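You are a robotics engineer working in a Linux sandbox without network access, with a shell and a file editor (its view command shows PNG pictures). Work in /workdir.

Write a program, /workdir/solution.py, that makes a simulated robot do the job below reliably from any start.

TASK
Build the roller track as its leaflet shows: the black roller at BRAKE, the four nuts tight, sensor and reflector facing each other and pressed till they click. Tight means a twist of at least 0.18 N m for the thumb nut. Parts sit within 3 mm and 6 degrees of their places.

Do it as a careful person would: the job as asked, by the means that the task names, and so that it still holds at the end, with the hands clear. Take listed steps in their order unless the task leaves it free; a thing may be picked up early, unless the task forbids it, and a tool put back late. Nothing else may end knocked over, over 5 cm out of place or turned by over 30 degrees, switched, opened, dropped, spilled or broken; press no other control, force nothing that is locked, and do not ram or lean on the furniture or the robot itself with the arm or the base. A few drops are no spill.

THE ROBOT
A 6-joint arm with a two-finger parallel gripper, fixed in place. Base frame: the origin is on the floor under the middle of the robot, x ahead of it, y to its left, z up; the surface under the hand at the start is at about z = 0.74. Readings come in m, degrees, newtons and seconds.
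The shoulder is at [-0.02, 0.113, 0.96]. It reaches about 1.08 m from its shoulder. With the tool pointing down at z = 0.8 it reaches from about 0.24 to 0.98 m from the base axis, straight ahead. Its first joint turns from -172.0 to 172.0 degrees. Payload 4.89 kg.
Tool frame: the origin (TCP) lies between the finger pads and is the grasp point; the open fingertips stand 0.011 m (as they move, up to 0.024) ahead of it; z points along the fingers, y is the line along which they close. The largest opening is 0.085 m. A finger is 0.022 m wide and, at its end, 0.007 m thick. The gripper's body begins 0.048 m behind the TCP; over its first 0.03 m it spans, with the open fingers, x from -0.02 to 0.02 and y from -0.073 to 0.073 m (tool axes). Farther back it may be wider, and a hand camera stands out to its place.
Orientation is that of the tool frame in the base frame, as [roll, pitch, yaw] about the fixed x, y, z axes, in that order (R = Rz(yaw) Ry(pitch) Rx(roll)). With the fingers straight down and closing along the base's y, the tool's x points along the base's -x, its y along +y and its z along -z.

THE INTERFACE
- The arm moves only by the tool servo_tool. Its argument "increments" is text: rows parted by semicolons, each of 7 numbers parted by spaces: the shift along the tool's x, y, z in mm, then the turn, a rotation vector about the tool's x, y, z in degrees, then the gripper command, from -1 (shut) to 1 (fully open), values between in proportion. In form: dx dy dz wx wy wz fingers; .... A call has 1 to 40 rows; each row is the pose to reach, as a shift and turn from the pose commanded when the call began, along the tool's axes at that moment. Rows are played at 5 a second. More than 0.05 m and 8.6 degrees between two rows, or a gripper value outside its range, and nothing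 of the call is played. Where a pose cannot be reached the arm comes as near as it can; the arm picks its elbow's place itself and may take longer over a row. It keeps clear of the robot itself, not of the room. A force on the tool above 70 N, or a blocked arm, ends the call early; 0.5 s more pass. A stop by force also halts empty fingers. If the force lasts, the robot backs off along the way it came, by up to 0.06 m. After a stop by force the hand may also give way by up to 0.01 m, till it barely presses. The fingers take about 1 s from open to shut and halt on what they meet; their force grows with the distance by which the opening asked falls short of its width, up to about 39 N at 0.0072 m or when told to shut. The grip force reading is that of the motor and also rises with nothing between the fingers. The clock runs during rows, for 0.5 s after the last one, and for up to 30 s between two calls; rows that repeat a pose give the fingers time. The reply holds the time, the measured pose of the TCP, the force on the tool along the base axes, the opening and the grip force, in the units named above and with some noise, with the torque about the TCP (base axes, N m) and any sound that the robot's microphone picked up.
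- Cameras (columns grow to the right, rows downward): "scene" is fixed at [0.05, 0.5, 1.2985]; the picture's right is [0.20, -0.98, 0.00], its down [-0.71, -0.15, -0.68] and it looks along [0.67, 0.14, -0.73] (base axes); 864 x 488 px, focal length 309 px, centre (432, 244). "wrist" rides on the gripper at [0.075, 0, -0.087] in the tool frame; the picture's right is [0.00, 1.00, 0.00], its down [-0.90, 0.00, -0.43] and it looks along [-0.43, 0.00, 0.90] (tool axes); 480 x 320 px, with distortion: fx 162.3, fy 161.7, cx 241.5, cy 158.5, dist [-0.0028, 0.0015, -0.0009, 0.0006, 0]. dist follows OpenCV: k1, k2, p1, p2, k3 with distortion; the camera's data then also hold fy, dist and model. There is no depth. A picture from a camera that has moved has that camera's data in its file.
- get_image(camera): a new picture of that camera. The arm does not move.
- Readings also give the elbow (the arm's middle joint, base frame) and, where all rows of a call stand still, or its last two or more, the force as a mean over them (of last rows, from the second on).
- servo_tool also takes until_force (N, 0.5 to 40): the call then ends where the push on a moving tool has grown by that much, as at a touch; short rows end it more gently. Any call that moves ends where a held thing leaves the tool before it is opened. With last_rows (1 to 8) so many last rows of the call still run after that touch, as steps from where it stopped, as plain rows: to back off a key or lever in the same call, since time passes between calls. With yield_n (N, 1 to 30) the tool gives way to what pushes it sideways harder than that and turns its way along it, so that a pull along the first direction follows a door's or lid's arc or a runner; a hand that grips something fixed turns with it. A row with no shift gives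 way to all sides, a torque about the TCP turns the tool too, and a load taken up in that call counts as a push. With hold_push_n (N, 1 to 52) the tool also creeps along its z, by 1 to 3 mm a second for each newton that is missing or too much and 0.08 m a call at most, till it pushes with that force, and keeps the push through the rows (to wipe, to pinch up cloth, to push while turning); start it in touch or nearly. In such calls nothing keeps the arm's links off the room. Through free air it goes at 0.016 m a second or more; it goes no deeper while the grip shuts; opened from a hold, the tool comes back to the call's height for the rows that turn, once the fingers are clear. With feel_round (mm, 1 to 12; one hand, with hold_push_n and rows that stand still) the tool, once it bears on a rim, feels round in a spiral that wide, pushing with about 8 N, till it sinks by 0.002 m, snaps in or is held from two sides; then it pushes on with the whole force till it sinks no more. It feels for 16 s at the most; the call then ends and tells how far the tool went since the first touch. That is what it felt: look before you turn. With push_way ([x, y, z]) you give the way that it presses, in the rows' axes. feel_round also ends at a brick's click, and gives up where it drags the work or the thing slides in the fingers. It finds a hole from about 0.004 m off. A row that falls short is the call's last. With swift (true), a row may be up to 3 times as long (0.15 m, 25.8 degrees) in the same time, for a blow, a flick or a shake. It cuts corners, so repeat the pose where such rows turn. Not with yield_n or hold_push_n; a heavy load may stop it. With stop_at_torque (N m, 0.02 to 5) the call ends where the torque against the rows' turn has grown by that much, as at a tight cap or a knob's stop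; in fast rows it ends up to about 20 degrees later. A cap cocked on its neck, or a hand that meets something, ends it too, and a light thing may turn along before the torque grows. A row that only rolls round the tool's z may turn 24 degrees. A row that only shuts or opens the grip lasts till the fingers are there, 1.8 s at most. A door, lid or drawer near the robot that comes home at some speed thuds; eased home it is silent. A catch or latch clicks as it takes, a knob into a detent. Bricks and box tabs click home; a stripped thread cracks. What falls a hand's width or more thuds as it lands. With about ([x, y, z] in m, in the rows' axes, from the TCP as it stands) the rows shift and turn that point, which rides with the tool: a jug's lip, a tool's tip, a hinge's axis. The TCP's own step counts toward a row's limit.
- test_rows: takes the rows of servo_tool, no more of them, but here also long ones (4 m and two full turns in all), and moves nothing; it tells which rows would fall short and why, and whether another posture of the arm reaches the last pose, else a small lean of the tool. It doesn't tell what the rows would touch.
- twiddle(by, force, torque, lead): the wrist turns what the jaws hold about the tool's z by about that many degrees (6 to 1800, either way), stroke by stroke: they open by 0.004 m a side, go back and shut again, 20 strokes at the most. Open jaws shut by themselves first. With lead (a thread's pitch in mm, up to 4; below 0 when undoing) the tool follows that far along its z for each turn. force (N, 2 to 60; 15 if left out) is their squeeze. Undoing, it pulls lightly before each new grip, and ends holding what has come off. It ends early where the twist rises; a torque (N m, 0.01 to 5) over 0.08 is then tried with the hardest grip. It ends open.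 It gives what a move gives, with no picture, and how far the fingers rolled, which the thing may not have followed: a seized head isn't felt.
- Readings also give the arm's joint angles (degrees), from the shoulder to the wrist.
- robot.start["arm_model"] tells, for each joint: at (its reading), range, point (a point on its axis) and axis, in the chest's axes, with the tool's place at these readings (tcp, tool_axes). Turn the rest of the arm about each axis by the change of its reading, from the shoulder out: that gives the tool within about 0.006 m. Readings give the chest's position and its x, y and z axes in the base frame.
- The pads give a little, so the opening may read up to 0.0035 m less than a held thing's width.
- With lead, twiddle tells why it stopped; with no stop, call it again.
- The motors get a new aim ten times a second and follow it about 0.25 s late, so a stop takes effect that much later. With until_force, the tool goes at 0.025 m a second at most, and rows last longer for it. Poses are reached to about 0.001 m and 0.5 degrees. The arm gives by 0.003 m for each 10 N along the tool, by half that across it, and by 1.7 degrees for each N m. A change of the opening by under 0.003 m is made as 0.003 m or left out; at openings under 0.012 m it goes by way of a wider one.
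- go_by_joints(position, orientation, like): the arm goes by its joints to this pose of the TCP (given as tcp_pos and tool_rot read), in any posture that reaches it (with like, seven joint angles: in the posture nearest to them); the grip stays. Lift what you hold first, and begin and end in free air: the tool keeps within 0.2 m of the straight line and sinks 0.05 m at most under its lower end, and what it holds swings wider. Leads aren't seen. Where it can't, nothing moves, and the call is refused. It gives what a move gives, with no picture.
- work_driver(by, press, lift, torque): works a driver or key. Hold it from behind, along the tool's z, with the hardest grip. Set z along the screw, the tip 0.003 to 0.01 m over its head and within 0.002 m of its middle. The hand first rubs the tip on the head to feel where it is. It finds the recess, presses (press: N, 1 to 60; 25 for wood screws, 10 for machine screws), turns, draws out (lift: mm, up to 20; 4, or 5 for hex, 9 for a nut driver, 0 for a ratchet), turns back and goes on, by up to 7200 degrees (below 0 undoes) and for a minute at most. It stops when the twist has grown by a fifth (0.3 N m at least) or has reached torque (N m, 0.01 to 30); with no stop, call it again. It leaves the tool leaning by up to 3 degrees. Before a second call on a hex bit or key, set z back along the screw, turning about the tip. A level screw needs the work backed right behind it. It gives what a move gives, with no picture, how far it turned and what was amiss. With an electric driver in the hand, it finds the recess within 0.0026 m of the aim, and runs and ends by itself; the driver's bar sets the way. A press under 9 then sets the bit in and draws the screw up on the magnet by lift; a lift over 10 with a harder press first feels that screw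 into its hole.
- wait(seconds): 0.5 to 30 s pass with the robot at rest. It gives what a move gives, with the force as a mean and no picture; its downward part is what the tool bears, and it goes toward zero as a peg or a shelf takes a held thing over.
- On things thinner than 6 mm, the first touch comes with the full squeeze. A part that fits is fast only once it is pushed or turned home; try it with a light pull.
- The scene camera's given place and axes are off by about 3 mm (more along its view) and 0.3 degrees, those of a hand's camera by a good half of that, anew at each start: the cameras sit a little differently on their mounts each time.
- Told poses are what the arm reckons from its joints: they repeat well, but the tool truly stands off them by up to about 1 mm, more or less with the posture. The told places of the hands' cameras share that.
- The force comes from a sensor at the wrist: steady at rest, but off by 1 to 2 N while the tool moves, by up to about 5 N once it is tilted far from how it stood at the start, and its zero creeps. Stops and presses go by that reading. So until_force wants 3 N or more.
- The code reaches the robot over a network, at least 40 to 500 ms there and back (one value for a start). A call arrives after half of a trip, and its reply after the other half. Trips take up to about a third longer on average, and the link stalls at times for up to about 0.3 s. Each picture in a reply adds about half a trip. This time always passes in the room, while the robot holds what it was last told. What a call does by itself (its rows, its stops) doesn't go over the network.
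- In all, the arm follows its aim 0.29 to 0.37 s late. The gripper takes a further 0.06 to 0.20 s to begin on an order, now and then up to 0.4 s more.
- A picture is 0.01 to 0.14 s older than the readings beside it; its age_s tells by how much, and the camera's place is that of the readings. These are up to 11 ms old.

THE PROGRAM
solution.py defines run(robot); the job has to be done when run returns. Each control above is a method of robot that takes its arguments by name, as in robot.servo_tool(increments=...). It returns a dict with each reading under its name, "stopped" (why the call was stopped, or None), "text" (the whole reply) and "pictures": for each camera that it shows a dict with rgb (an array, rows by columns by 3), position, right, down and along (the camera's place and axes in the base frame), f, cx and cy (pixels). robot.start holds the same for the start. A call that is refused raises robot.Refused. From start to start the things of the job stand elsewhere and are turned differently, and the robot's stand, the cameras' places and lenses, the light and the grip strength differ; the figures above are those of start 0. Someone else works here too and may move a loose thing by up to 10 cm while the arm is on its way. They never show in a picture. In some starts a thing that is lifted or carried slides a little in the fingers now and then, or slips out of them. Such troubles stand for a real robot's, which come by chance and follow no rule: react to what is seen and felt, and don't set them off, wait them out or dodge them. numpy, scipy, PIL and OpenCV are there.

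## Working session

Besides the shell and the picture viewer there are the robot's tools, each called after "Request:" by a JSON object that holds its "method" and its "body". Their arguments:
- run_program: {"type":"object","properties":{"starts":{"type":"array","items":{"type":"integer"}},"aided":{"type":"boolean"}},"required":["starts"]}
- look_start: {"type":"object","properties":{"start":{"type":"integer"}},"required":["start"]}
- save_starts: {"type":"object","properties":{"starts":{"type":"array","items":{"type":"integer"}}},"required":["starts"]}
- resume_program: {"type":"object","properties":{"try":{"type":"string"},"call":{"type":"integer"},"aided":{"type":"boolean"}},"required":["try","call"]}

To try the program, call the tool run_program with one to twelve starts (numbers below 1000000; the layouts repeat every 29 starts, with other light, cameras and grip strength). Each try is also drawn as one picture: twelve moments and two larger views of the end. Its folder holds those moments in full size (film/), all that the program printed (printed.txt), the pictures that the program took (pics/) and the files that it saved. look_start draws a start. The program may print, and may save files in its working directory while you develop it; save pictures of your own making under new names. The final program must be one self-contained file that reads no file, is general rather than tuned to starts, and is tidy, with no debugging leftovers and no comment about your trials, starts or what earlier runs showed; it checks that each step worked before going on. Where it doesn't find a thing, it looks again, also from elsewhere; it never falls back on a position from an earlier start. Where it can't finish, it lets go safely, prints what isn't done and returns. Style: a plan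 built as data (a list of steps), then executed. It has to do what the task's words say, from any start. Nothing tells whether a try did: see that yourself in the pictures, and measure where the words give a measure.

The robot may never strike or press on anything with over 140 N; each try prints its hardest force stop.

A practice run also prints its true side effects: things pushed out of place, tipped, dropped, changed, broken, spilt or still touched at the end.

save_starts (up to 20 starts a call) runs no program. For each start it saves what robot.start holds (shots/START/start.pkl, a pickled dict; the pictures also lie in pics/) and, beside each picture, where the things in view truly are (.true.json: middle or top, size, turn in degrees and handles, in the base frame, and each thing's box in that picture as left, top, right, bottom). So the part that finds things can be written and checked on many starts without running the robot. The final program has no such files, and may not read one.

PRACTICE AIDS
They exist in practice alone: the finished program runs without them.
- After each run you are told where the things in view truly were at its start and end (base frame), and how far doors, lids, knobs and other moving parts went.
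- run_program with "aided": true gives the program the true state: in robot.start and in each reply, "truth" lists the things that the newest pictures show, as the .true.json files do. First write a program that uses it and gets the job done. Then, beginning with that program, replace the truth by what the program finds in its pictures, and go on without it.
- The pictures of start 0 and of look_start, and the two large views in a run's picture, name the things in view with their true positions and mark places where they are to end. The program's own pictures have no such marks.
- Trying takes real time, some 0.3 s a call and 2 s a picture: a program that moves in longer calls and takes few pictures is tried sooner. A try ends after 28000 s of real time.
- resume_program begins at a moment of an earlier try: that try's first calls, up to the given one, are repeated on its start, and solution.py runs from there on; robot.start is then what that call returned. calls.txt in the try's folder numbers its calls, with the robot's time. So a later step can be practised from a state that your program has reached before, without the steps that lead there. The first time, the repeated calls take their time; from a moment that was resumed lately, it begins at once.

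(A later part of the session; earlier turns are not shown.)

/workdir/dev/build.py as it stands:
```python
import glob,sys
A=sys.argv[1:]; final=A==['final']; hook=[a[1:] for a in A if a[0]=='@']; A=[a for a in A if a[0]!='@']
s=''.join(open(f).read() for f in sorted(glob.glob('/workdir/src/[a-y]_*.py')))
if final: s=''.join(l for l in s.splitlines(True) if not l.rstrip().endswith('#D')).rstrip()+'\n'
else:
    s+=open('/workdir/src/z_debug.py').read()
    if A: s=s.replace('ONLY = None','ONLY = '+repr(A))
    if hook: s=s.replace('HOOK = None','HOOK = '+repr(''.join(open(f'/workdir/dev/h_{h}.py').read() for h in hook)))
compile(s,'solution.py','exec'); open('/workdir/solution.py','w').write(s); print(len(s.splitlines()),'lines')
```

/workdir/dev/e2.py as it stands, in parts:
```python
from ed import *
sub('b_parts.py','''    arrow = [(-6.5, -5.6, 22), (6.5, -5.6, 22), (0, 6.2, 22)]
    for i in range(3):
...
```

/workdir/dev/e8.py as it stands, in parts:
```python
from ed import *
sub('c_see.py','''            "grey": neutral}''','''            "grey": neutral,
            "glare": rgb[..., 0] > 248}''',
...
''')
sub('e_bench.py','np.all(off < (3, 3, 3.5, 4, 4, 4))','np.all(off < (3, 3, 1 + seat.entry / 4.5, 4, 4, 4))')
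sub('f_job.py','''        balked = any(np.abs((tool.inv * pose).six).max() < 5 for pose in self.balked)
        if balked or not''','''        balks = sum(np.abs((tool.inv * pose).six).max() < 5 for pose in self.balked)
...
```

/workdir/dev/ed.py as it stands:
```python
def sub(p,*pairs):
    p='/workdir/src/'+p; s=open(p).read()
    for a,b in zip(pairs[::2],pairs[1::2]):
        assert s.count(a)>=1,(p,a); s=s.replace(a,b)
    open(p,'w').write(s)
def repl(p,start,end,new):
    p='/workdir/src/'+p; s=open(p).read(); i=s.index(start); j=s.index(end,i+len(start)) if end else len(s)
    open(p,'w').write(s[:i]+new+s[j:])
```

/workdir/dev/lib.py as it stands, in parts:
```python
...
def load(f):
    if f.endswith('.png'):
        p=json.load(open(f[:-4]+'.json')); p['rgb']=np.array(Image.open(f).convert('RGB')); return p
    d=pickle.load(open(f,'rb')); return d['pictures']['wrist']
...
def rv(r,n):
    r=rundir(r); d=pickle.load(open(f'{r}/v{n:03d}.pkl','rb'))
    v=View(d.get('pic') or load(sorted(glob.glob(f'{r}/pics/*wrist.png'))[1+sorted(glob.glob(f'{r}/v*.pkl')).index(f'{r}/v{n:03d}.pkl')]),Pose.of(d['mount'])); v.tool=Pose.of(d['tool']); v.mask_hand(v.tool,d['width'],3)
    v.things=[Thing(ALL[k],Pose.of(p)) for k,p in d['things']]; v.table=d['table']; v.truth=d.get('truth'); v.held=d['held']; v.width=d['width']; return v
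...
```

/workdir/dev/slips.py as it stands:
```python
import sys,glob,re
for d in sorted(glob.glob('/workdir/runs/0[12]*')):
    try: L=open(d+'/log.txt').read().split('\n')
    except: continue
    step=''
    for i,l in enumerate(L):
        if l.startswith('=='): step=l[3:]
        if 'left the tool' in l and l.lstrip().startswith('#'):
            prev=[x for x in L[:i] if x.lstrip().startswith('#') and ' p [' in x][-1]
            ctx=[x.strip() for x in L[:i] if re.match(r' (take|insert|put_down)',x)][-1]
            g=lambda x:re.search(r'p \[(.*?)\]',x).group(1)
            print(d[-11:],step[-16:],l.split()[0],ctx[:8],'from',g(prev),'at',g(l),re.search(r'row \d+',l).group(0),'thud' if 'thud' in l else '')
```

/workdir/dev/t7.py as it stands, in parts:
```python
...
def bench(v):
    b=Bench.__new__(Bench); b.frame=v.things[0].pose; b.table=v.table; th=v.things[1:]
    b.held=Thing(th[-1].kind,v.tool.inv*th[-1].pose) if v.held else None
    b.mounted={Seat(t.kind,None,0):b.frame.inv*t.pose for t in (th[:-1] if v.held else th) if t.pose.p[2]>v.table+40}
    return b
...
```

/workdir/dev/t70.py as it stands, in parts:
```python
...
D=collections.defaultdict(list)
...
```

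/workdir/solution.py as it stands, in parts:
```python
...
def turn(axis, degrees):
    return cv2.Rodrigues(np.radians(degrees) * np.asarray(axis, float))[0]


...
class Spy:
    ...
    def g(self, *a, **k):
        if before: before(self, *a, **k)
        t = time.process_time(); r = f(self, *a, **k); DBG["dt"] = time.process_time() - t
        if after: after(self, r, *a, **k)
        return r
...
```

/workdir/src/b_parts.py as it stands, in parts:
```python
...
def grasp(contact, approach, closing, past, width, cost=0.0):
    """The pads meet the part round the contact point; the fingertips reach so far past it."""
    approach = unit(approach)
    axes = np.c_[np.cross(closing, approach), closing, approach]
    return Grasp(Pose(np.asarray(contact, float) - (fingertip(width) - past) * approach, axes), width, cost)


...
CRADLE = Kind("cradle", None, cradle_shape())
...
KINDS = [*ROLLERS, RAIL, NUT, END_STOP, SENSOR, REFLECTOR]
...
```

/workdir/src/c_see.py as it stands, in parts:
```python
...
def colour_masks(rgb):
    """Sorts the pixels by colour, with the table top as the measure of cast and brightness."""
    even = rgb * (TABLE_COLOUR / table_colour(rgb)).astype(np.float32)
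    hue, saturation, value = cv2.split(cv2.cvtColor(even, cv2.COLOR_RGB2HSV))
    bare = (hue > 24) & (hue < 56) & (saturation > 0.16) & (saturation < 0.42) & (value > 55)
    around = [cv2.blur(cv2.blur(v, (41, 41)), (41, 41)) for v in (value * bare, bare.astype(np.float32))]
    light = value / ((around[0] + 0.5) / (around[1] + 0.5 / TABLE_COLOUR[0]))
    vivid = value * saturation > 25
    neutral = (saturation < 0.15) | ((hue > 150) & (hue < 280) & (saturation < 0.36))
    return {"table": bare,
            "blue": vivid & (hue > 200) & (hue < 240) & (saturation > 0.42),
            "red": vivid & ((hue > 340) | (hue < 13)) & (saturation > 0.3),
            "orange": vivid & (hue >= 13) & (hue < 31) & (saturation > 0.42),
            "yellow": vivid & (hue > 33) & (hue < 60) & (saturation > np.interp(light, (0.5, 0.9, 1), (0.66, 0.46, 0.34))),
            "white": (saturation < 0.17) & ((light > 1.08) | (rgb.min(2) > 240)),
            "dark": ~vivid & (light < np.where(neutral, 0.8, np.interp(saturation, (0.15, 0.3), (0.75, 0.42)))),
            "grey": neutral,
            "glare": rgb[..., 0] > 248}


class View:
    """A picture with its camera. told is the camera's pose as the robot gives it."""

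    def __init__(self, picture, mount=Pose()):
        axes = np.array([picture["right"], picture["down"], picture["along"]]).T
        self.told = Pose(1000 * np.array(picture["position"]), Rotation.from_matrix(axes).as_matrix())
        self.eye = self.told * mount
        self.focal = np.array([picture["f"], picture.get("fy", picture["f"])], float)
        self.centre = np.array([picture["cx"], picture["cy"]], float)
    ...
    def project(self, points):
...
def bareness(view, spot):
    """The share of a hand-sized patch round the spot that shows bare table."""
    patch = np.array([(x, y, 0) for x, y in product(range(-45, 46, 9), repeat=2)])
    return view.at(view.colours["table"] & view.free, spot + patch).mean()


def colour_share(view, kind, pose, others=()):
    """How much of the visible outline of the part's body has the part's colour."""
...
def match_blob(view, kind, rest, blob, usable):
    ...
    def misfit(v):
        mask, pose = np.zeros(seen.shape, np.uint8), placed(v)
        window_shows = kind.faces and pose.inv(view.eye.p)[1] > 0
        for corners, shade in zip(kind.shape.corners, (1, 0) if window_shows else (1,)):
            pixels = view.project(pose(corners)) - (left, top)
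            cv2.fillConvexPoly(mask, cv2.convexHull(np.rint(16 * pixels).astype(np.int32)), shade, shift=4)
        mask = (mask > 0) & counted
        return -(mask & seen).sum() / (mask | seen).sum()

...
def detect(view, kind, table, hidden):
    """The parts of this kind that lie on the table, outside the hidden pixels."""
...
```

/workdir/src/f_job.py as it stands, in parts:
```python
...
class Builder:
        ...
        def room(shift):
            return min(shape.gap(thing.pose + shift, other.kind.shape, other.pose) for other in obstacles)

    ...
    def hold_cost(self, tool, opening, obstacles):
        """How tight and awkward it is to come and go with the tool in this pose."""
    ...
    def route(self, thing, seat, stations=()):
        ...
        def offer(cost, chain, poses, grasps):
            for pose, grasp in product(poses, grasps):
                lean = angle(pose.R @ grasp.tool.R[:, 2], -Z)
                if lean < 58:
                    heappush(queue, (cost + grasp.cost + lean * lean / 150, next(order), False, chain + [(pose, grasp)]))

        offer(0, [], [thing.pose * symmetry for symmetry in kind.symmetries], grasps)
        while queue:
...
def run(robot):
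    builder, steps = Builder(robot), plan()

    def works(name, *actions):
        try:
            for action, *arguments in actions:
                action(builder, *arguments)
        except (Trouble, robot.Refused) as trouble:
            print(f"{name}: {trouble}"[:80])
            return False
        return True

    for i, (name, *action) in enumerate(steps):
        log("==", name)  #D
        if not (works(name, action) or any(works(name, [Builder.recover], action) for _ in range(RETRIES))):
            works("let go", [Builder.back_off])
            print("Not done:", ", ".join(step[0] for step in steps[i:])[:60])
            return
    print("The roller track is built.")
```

```bash
cd /workdir/dev; cat >> t70.py <<'EOF'
print()
for k,v in D.items():
    if k=='thumb nut': continue
    for e in v:
        if e[3][:3] in('039','040','041','042','043'): continue
        if abs(e[2][0])>4 or abs(e[2][2])>2.5 or e[0]<0.56 or abs(e[2][4])>5: print(k,e)
EOF
python3 t70.py | tail -n +20; grep -l "left the tool" ../runs/0[234]*/log.txt | wc -l; sed -i 's#runs/0\[12\]\*#runs/0[234]*#' slips.py; python3 slips.py
```

```text
reflector 214 agree [0.55 0.57 0.65 0.9 ] share [0.39 0.44 0.51 0.84]
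   odd 32 slid []
sensor 231 agree [0.28 0.56 0.72 0.93] share [0.12 0.34 0.76 0.97]
   odd 7 slid [('02411', 6)]

black roller (0.97, 0.94, [-0.72, 0.28, 2.65, -0.0, 0.97, -0.14], '024_start5', '30', 'insert')
black roller (0.98, 0.93, [-3.06, 0.17, 2.59, 0.0, 0.08, 0.05], '025_start50', '38', 'insert')
black roller (0.99, 0.98, [0.08, 0.58, 2.73, 0.0, 0.76, 0.08], '026_start66', '46', 'insert')
black roller (0.89, 0.9, [5.58, -0.49, 2.56, -0.0, -2.49, -0.02], '029_start95', '38', 'insert')
black roller (0.99, 0.96, [0.01, -0.51, 3.71, -0.0, 1.14, -0.01], '029_start95', '42', 'insert')
black roller (0.9, 0.96, [1.29, -0.5, 3.45, -0.02, 0.41, -0.01], '029_start95', '44', 'insert')
black roller (0.88, 0.97, [0.83, 0.94, 2.6, -0.0, 0.35, 0.16], '037_start2003', '32', 'insert')
blue roller (0.88, 0.9, [-5.24, -0.16, 2.62, 0.0, 1.15, 0.02], '024_start11', '48', 'insert')
blue roller (0.89, 0.9, [-5.5, -0.12, 2.91, -0.0, 0.96, 0.01], '024_start11', '50', 'insert')
blue roller (0.49, 0.36, [0.54, -0.18, -0.19, -0.01, 0.89, -0.22], '025_start37', '118', 'insert')
blue roller (0.51, 0.36, [0.85, -0.16, -0.39, 0.01, 0.75, 0.23], '025_start37', '142', 'insert')
blue roller (0.55, 0.79, [3.73, -0.9, -3.04, -0.0, -1.33, 0.18], '025_start46', '147', 'insert')
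blue roller (0.51, 0.88, [-3.83, -0.96, -0.17, 0.01, 1.6, 0.31], '025_start46', '151', 'insert')
blue roller (0.63, 0.54, [-3.48, -0.06, -1.17, 0.03, 9.6, -0.62], '025_start50', '155', 'insert')
blue roller (0.64, 0.53, [-3.52, -0.05, -1.17, 0.03, 9.56, -0.64], '025_start50', '157', 'insert')
blue roller (0.82, 0.96, [1.69, 0.08, -2.51, 0.0, 3.89, -0.47], '026_start66', '171', 'insert')
blue roller (0.4, 0.58, [-3.0, -0.75, -1.78, -0.04, 9.66, 0.78], '026_start8', '117', 'insert')
blue roller (0.86, 0.96, [1.96, -0.38, -2.83, 0.0, 2.65, -0.23], '026_start8', '188', 'insert')
blue roller (0.76, 0.97, [1.93, -0.32, -2.59, 0.0, 2.52, -0.22], '026_start8', '198', 'insert')
blue roller (0.81, 0.96, [1.95, -0.38, -2.85, 0.0, 2.71, -0.29], '026_start8', '200', 'insert')
blue roller (0.72, 0.9, [0.14, -0.28, 1.86, -0.05, -7.01, -0.54], '029_start95', '87', 'insert')
blue roller (0.63, 0.89, [-0.98, -1.13, 0.4, 0.05, -9.0, 0.46], '029_start95', '89', 'insert')
blue roller (0.52, 0.45, [-1.13, -0.46, 0.63, -0.01, 0.16, -0.19], '036_start95', '58', 'take')
blue roller (0.7, 0.86, [-2.61, -0.47, 1.67, -0.02, -10.39, -0.2], '036_start95', '68', 'insert')
blue roller (0.66, 0.88, [-3.52, -0.48, 2.56, -0.02, -10.74, -0.17], '036_start95', '70', 'insert')
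blue roller (0.63, 0.91, [0.59, -0.48, 1.15, 0.02, -6.73, 0.23], '036_start95', '117', 'insert')
blue roller (0.65, 0.92, [0.27, 0.05, 0.71, -0.05, -7.36, -0.47], '036_start95', '119', 'insert')
blue roller (0.74, 0.95, [0.2, 0.42, -2.95, -0.0, 3.7, -0.35], '037_start2002', '157', 'insert')
blue roller (0.76, 0.95, [0.55, 0.38, -2.91, 0.0, 4.29, -0.71], '037_start2006', '168', 'insert')
blue roller (0.46, 0.58, [-0.98, 0.65, 0.4, -0.01, 0.22, -0.33], '037_start2009', '54', 'take')
blue roller (0.71, 0.95, [1.11, 0.61, -3.29, -0.0, 3.89, -0.45], '037_start2009', '166', 'insert')
blue roller (0.72, 0.95, [1.14, 0.64, -3.37, -0.01, 3.66, -0.49], '037_start2009', '174', 'insert')
blue roller (0.7, 0.89, [4.64, 1.43, -1.0, 0.01, -2.38, -0.06], '044_start204', '93', 'insert')
blue roller (0.7, 0.9, [4.13, 1.42, -0.66, 0.01, -2.4, -0.05], '044_start204', '95', 'insert')
blue roller (0.86, 0.97, [0.72, 1.32, -0.46, -0.04, -9.87, -0.54], '044_start204', '102', 'insert')
blue roller (0.94, 0.98, [0.81, 1.3, -0.33, -0.04, -10.1, -0.53], '044_start204', '104', 'insert')
blue roller (0.85, 0.94, [0.17, 0.17, 3.12, -0.0, -0.2, 0.11], '044_start208', '82', 'take')
blue roller (0.96, 0.97, [0.53, 0.14, 2.61, 0.0, 0.23, 0.2], '044_start208', '84', 'insert')
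blue roller (0.99, 0.94, [-0.1, 0.1, 3.39, -0.0, -0.16, 0.04], '044_start208', '138', 'take')
blue roller (0.88, 0.97, [-0.05, 0.29, 3.0, 0.0, 0.2, 0.11], '044_start208', '140', 'insert')
blue roller (0.88, 0.98, [0.51, 0.72, 2.78, 0.0, 0.34, -0.07], '044_start212', '48', 'insert')
guide rail (0.37, 0.43, [0.28, -0.39, -0.28, -0.0, -0.11, 0.34], '036_start1095', '173', 'take')
guide rail (0.53, 0.52, [-12.51, 0.55, -0.34, 0.03, -0.2, 0.1], '037_start2005', '284', 'take')
reflector (0.55, 0.54, [-0.1, 0.0, 0.53, 0.0, 0.23, -0.01], '024_start9', '438', 'put_down')
reflector (0.57, 0.94, [-0.92, 0.53, 1.82, 0.01, -7.33, 0.05], '036_start62', '378', 'put_down')
reflector (0.65, 0.42, [-2.95, 0.0, -1.2, -0.0, -9.18, -0.0], '044_start210', '389', 'put_down')
sensor (0.57, 0.65, [5.43, -0.45, 0.69, -0.0, -0.37, -0.0], '024_start11', '444', 'put_down')
sensor (0.5, 0.15, [-0.45, -0.07, -0.29, -0.0, 0.05, 0.05], '025_start43', '422', 'take')
sensor (0.58, 0.23, [1.9, -1.12, -0.8, 0.01, 8.7, -0.07], '029_start79', '432', 'take')
sensor (0.55, 0.98, [-0.67, -0.0, -0.34, -0.0, -0.89, 0.03], '036_start1067', '440', 'put_down')
sensor (0.28, 0.12, [0.51, -0.34, -0.3, -0.0, 0.54, -0.06], '036_start31', '556', 'take')
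23
022_start23  on guide rail 1 #155 take from 12.45 -136.38 26.55 at 13.08 -136.02 59.65 row 5 
022_start23 on the reflector #482 insert r from -38.52 -180.05 95.45 at -16.84 -150.23 164.05 row 6 thud
022_start27  on guide rail 1 #160 take from 78.20 -152.45 26.31 at 78.34 -152.44 62.81 row 6 
/023_start2 ut on the sensor #443 insert s from -1.34 220.48 94.49 at 43.10 88.31 163.59 row 9 thud
023_start27  roller at BRAKE #35 take from -325.15 -57.53 35.03 at -325.04 -56.95 83.63 row 8 
023_start27 ut on the sensor #449 put_down from 241.87 -30.18 77.63 at -6.98 -191.63 62.33 row 29 
/023_start3 he blue roller 5 #120 insert b from 413.08 14.08 85.91 at 334.97 10.48 163.51 row 6 thud
/023_start3 on the reflector #373 take from -288.86 71.63 45.11 at -288.45 72.46 95.21 row 8 
/023_start3 ut on the sensor #441 put_down from -239.20 143.43 76.91 at -198.04 153.53 163.61 row 6 thud
024_start11  on the end stop #337 take from 229.23 -212.94 40.62 at 228.32 -212.67 89.12 row 8 
024_start11 ut on the sensor #464 insert s from -9.44 -215.50 95.22 at 60.53 -87.81 153.02 row 8 thud
/024_start5 he blue roller 1 #45 take from 265.16 104.98 33.84 at 264.80 104.21 64.44 row 5 
/024_start5 he blue roller 2 #79 insert b from -307.58 -75.85 82.84 at -255.70 -60.58 163.04 row 5 thud
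/024_start9 tart thumb nut 1 #206 insert t from -95.54 -146.86 76.64 at -108.05 -106.69 164.84 row 5 
025_start42 he blue roller 2 #63 take from 331.80 27.16 36.14 at 334.34 29.58 85.54 row 8 
025_start42 he blue roller 2 #77 take from 331.68 27.42 36.44 at 332.50 27.89 67.14 row 5 
025_start49 ut on the sensor #430 put_down from 252.78 -140.40 66.57 at 250.33 -147.94 152.57 row 3 
026_start66 he blue roller 3 #99 take from 326.01 120.95 32.42 at 327.49 114.48 68.02 row 6 
029_start79  roller at BRAKE #27 take from -306.56 90.06 34.07 at -302.39 89.40 84.07 row 8 
029_start95  on the end stop #367 insert e from 362.16 -212.39 89.23 at 361.87 -212.53 164.33 row 4 
6_start1092 tart thumb nut 1 #236 take from -141.87 -216.58 27.42 at -142.45 -217.60 63.82 row 6 
7_start2003 ut on the sensor #425 put_down from -216.68 215.31 67.89 at -200.00 217.28 163.99 row 6 thud
7_start2005  roller at BRAKE #35 take from -310.79 26.98 34.34 at -311.28 27.03 84.64 row 8 
7_start2005  on guide rail 1 #177 insert g from -130.98 -158.87 77.24 at -107.80 -108.57 163.54 row 5 thud
7_start2006 he blue roller 5 #119 insert b from -442.82 -54.61 85.57 at -389.75 -48.28 163.97 row 5 thud
7_start2007  on the end stop #368 insert e from 369.85 -233.27 89.65 at 266.50 -114.10 163.95 row 8 thud
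0_start2005  on guide rail 1 #56 take from -132.90 -156.48 39.07 at -133.25 -156.57 39.87 row 1 
042_start54 drop #39 take from -330.14 -83.86 33.73 at -330.42 -83.73 64.53 row 5 
042_start54 he blue roller 3 #219 take from 320.40 14.54 34.93 at 321.81 14.56 84.53 row 8 
042_start56 drop #112 take from -273.08 -87.53 37.20 at -273.04 -88.23 71.20 row 6 
042_start58 he blue roller 4 #318 take from 307.88 43.43 36.70 at 307.52 43.78 40.50 row 1 
44_start208 he blue roller 4 #99 take from 321.54 81.23 34.58 at 321.32 80.45 73.98 row 6 
44_start208 ut on the sensor #476 insert s from 0.16 -220.68 94.68 at 43.99 -125.64 163.98 row 14 thud
```

```bash
cd /workdir/dev; cat > e.py <<'EOF'
from ed import *
sub('f_job.py', 'print(f"{name}: {trouble}"[:80])', 'print(f"{name}: {str(trouble).split(\';\')[0]}")',
 '", ".join(step[0] for step in steps[i:])[:60])', '", ".join(step[0] for step in steps[i:]))')
EOF
python3 e.py; python3 build.py final; python3 --version; cd ..; awk 'length>120{print FILENAME": "FNR": "length": "$0}' solution.py; python3 - <<'EOF'
import ast,re,collections
s=open('/workdir/solution.py').read(); t=ast.parse(s)
words=collections.Counter(re.findall(r'[A-Za-z_]\w*',s))
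for n in ast.walk(t):
    if isinstance(n,(ast.FunctionDef,ast.ClassDef)) and words[n.name]<2: print('unused def',n.name)
    if isinstance(n,ast.alias) and words[(n.asname or n.name)]<2: print('unused import',n.name)
    if isinstance(n,ast.Name) and isinstance(n.ctx,ast.Store) and words[n.id]<2: print('unused name',n.id)
    if isinstance(n,ast.Attribute) and isinstance(n.ctx,ast.Store) and words[n.attr]<2: print('unused attr',n.attr)
for f in ast.walk(t):
    if isinstance(f,ast.FunctionDef):
        st={n.id for n in ast.walk(f) if isinstance(n,ast.Name) and isinstance(n.ctx,ast.Store)}|{a.arg for a in f.args.args}
        ld={n.id for n in ast.walk(f) if isinstance(n,ast.Name) and isinstance(n.ctx,ast.Load)}
        if st-ld-{'_','self'}: print(f.name,st-ld-{'_','self'})
EOF
```

```text
1578 lines
Python 3.13.15
solution.py: 261: 121:         contact = middle + sign_a * a * (a @ half - inset) * (slant < 90) + sign_b * b * (b @ half - inset) * (slant > 0)
solution.py: 300: 126:     grasps += [grasp((0, shift, 0), turn(X, lean) @ -Z, X, 7.5, 30, cost=30) for lean in (0, -15, -27) for shift in (-20, 20)]
solution.py: 428: 123:             "yellow": vivid & (hue > 33) & (hue < 60) & (saturation > np.interp(light, (0.5, 0.9, 1), (0.66, 0.46, 0.34))),
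solution.py: 478: 121:                 cv2.fillConvexPoly(mask, cv2.convexHull(np.rint(16 * self.project(points)).astype(np.int32)), 1, shift=4)
solution.py: 911: 121:         known = any(other.kind is CRADLE and np.linalg.norm(other.pose.p - thing.pose.p) < 45 for other in self.fixtures)
solution.py: 946: 127:         return agreement > 0.5 and colour_share(view, kind, pose) > 0.5 and np.all(off < (3, 3, 1 + seat.entry / 4.5, 4, 4, 4))
solution.py: 951: 121:         slips = sorted(product(range(-25, 26, 5), (0, -9, 9, -18, 18)), key=lambda slip: abs(slip[0]) + abs(slip[1]) / 2)
solution.py: 1238: 123:         shift = max(shifts, key=lambda s: min(room(s), 50) + 80 * bareness(view, np.r_[thing.pose.p[:2], bench.table] + s))
solution.py: 1301: 121:                     heappush(queue, (cost + grasp.cost + lean * lean / 150, next(order), False, chain + [(pose, grasp)]))
solution.py: 1312: 121:                 heappush(queue, (cost + self.hold_cost(pose * grasp.tool, opening, obstacles), next(order), True, chain))
solution.py: 1557: 121:         steps += [(f"put on the {kind.name}", Builder.mount, seat), (f"click the {kind.name} home", Builder.press, seat)]
unused def run
unused def __call__
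unused def __mul__
unused def __add__
```

```bash
cd /workdir/dev; cat > e.py <<'EOF'
from ed import *
sub('b_parts.py',
"        contact = middle + sign_a * a * (a @ half - inset) * (slant < 90) + sign_b * b * (b @ half - inset) * (slant > 0)\n",
"        contact = middle + (sign_a * a * (slant < 90) + sign_b * b * (slant > 0)) * (half - inset)\n",
"""    grasps += [grasp((0, shift, 0), turn(X, lean) @ -Z, X, 7.5, 30, cost=30) for lean in (0, -15, -27) for shift in (-20, 20)]
""","""    grasps += [grasp((0, shift, 0), turn(X, lean) @ -Z, X, 7.5, 30, cost=30)
               for lean in (0, -15, -27) for shift in (-20, 20)]
""")
sub('c_see.py',
"""    return {"table": bare,""", """    least_yellow = np.interp(light, (0.5, 0.9, 1), (0.66, 0.46, 0.34))
    return {"table": bare,""",
"(saturation > np.interp(light, (0.5, 0.9, 1), (0.66, 0.46, 0.34))),", "(saturation > least_yellow),",
"""                cv2.fillConvexPoly(mask, cv2.convexHull(np.rint(16 * self.project(points)).astype(np.int32)), 1, shift=4)
""", """                fill_hull(mask, self.project(points), 1)
""",
"""            pixels = view.project(pose(corners)) - (left, top)
            cv2.fillConvexPoly(mask, cv2.convexHull(np.rint(16 * pixels).astype(np.int32)), shade, shift=4)
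""", """            fill_hull(mask, view.project(pose(corners)) - (left, top), shade)
""",
"class View:", '''def fill_hull(mask, pixels, shade):
    cv2.fillConvexPoly(mask, cv2.convexHull(np.rint(16 * pixels).astype(np.int32)), shade, shift=4)


class View:''')
sub('e_bench.py',
"""        known = any(other.kind is CRADLE and np.linalg.norm(other.pose.p - thing.pose.p) < 45 for other in self.fixtures)
""", """        known = any(other.kind is CRADLE and np.linalg.norm(other.pose.p - thing.pose.p) < 45
                    for other in self.fixtures)
""",
"""        return agreement > 0.5 and colour_share(view, kind, pose) > 0.5 and np.all(off < (3, 3, 1 + seat.entry / 4.5, 4, 4, 4))
""", """        allowed = (3, 3, 1 + seat.entry / 4.5, 4, 4, 4)
        return agreement > 0.5 and colour_share(view, kind, pose) > 0.5 and np.all(off < allowed)
""",
"""        slips = sorted(product(range(-25, 26, 5), (0, -9, 9, -18, 18)), key=lambda slip: abs(slip[0]) + abs(slip[1]) / 2)
""", """        slips = sorted(product(range(-25, 26, 5), (0, -9, 9, -18, 18)), key=lambda s: abs(s[0]) + abs(s[1]) / 2)
""")
sub('f_job.py',
"""        shift = max(shifts, key=lambda s: min(room(s), 50) + 80 * bareness(view, np.r_[thing.pose.p[:2], bench.table] + s))
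""", """        foot = np.r_[thing.pose.p[:2], bench.table]
        shift = max(shifts, key=lambda s: min(room(s), 50) + 80 * bareness(view, foot + s))
""",
"""                if lean < 58:
                    heappush(queue, (cost + grasp.cost + lean * lean / 150, next(order), False, chain + [(pose, grasp)]))
""", """                if lean < 58:
                    total = cost + grasp.cost + lean * lean / 150
                    heappush(queue, (total, next(order), False, chain + [(pose, grasp)]))
""",
"""                heappush(queue, (cost + self.hold_cost(pose * grasp.tool, opening, obstacles), next(order), True, chain))
""", """                cost += self.hold_cost(pose * grasp.tool, opening, obstacles)
                heappush(queue, (cost, next(order), True, chain))
""",
"""        steps += [(f"put on the {kind.name}", Builder.mount, seat), (f"click the {kind.name} home", Builder.press, seat)]
""", """        steps.append((f"put on the {kind.name}", Builder.mount, seat))
        steps.append((f"click the {kind.name} home", Builder.press, seat))
""")
EOF
python3 - <<'EOF'
from lib import *
pickle.dump([[g.tool.six for g in k.grasps+k.turning] for k in KINDS],open('g0.pkl','wb'))
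EOF
python3 e.py; python3 - <<'EOF'
from lib import *
g0=pickle.load(open('g0.pkl','rb'))
print([np.abs(np.array(a)-[g.tool.six for g in k.grasps+k.turning]).max() for a,k in zip(g0,KINDS)])
v=rv('044_start209',227); print([(t.kind.name,t.pose.p.round()) for k in KINDS for t in detect(v,k,v.table,~v.free)])
EOF
python3 build.py final; awk 'length>120{print FILENAME": "FNR": "length": "$0}' ../solution.py; python3 build.py
```

```text
[np.float64(0.0), np.float64(0.0), np.float64(0.0), np.float64(0.0), np.float64(0.0), np.float64(0.0), np.float64(0.0)]
[('thumb nut', array([248., 548., 748.])), ('sensor', array([656., 297., 751.]))]
1589 lines
1665 lines
```

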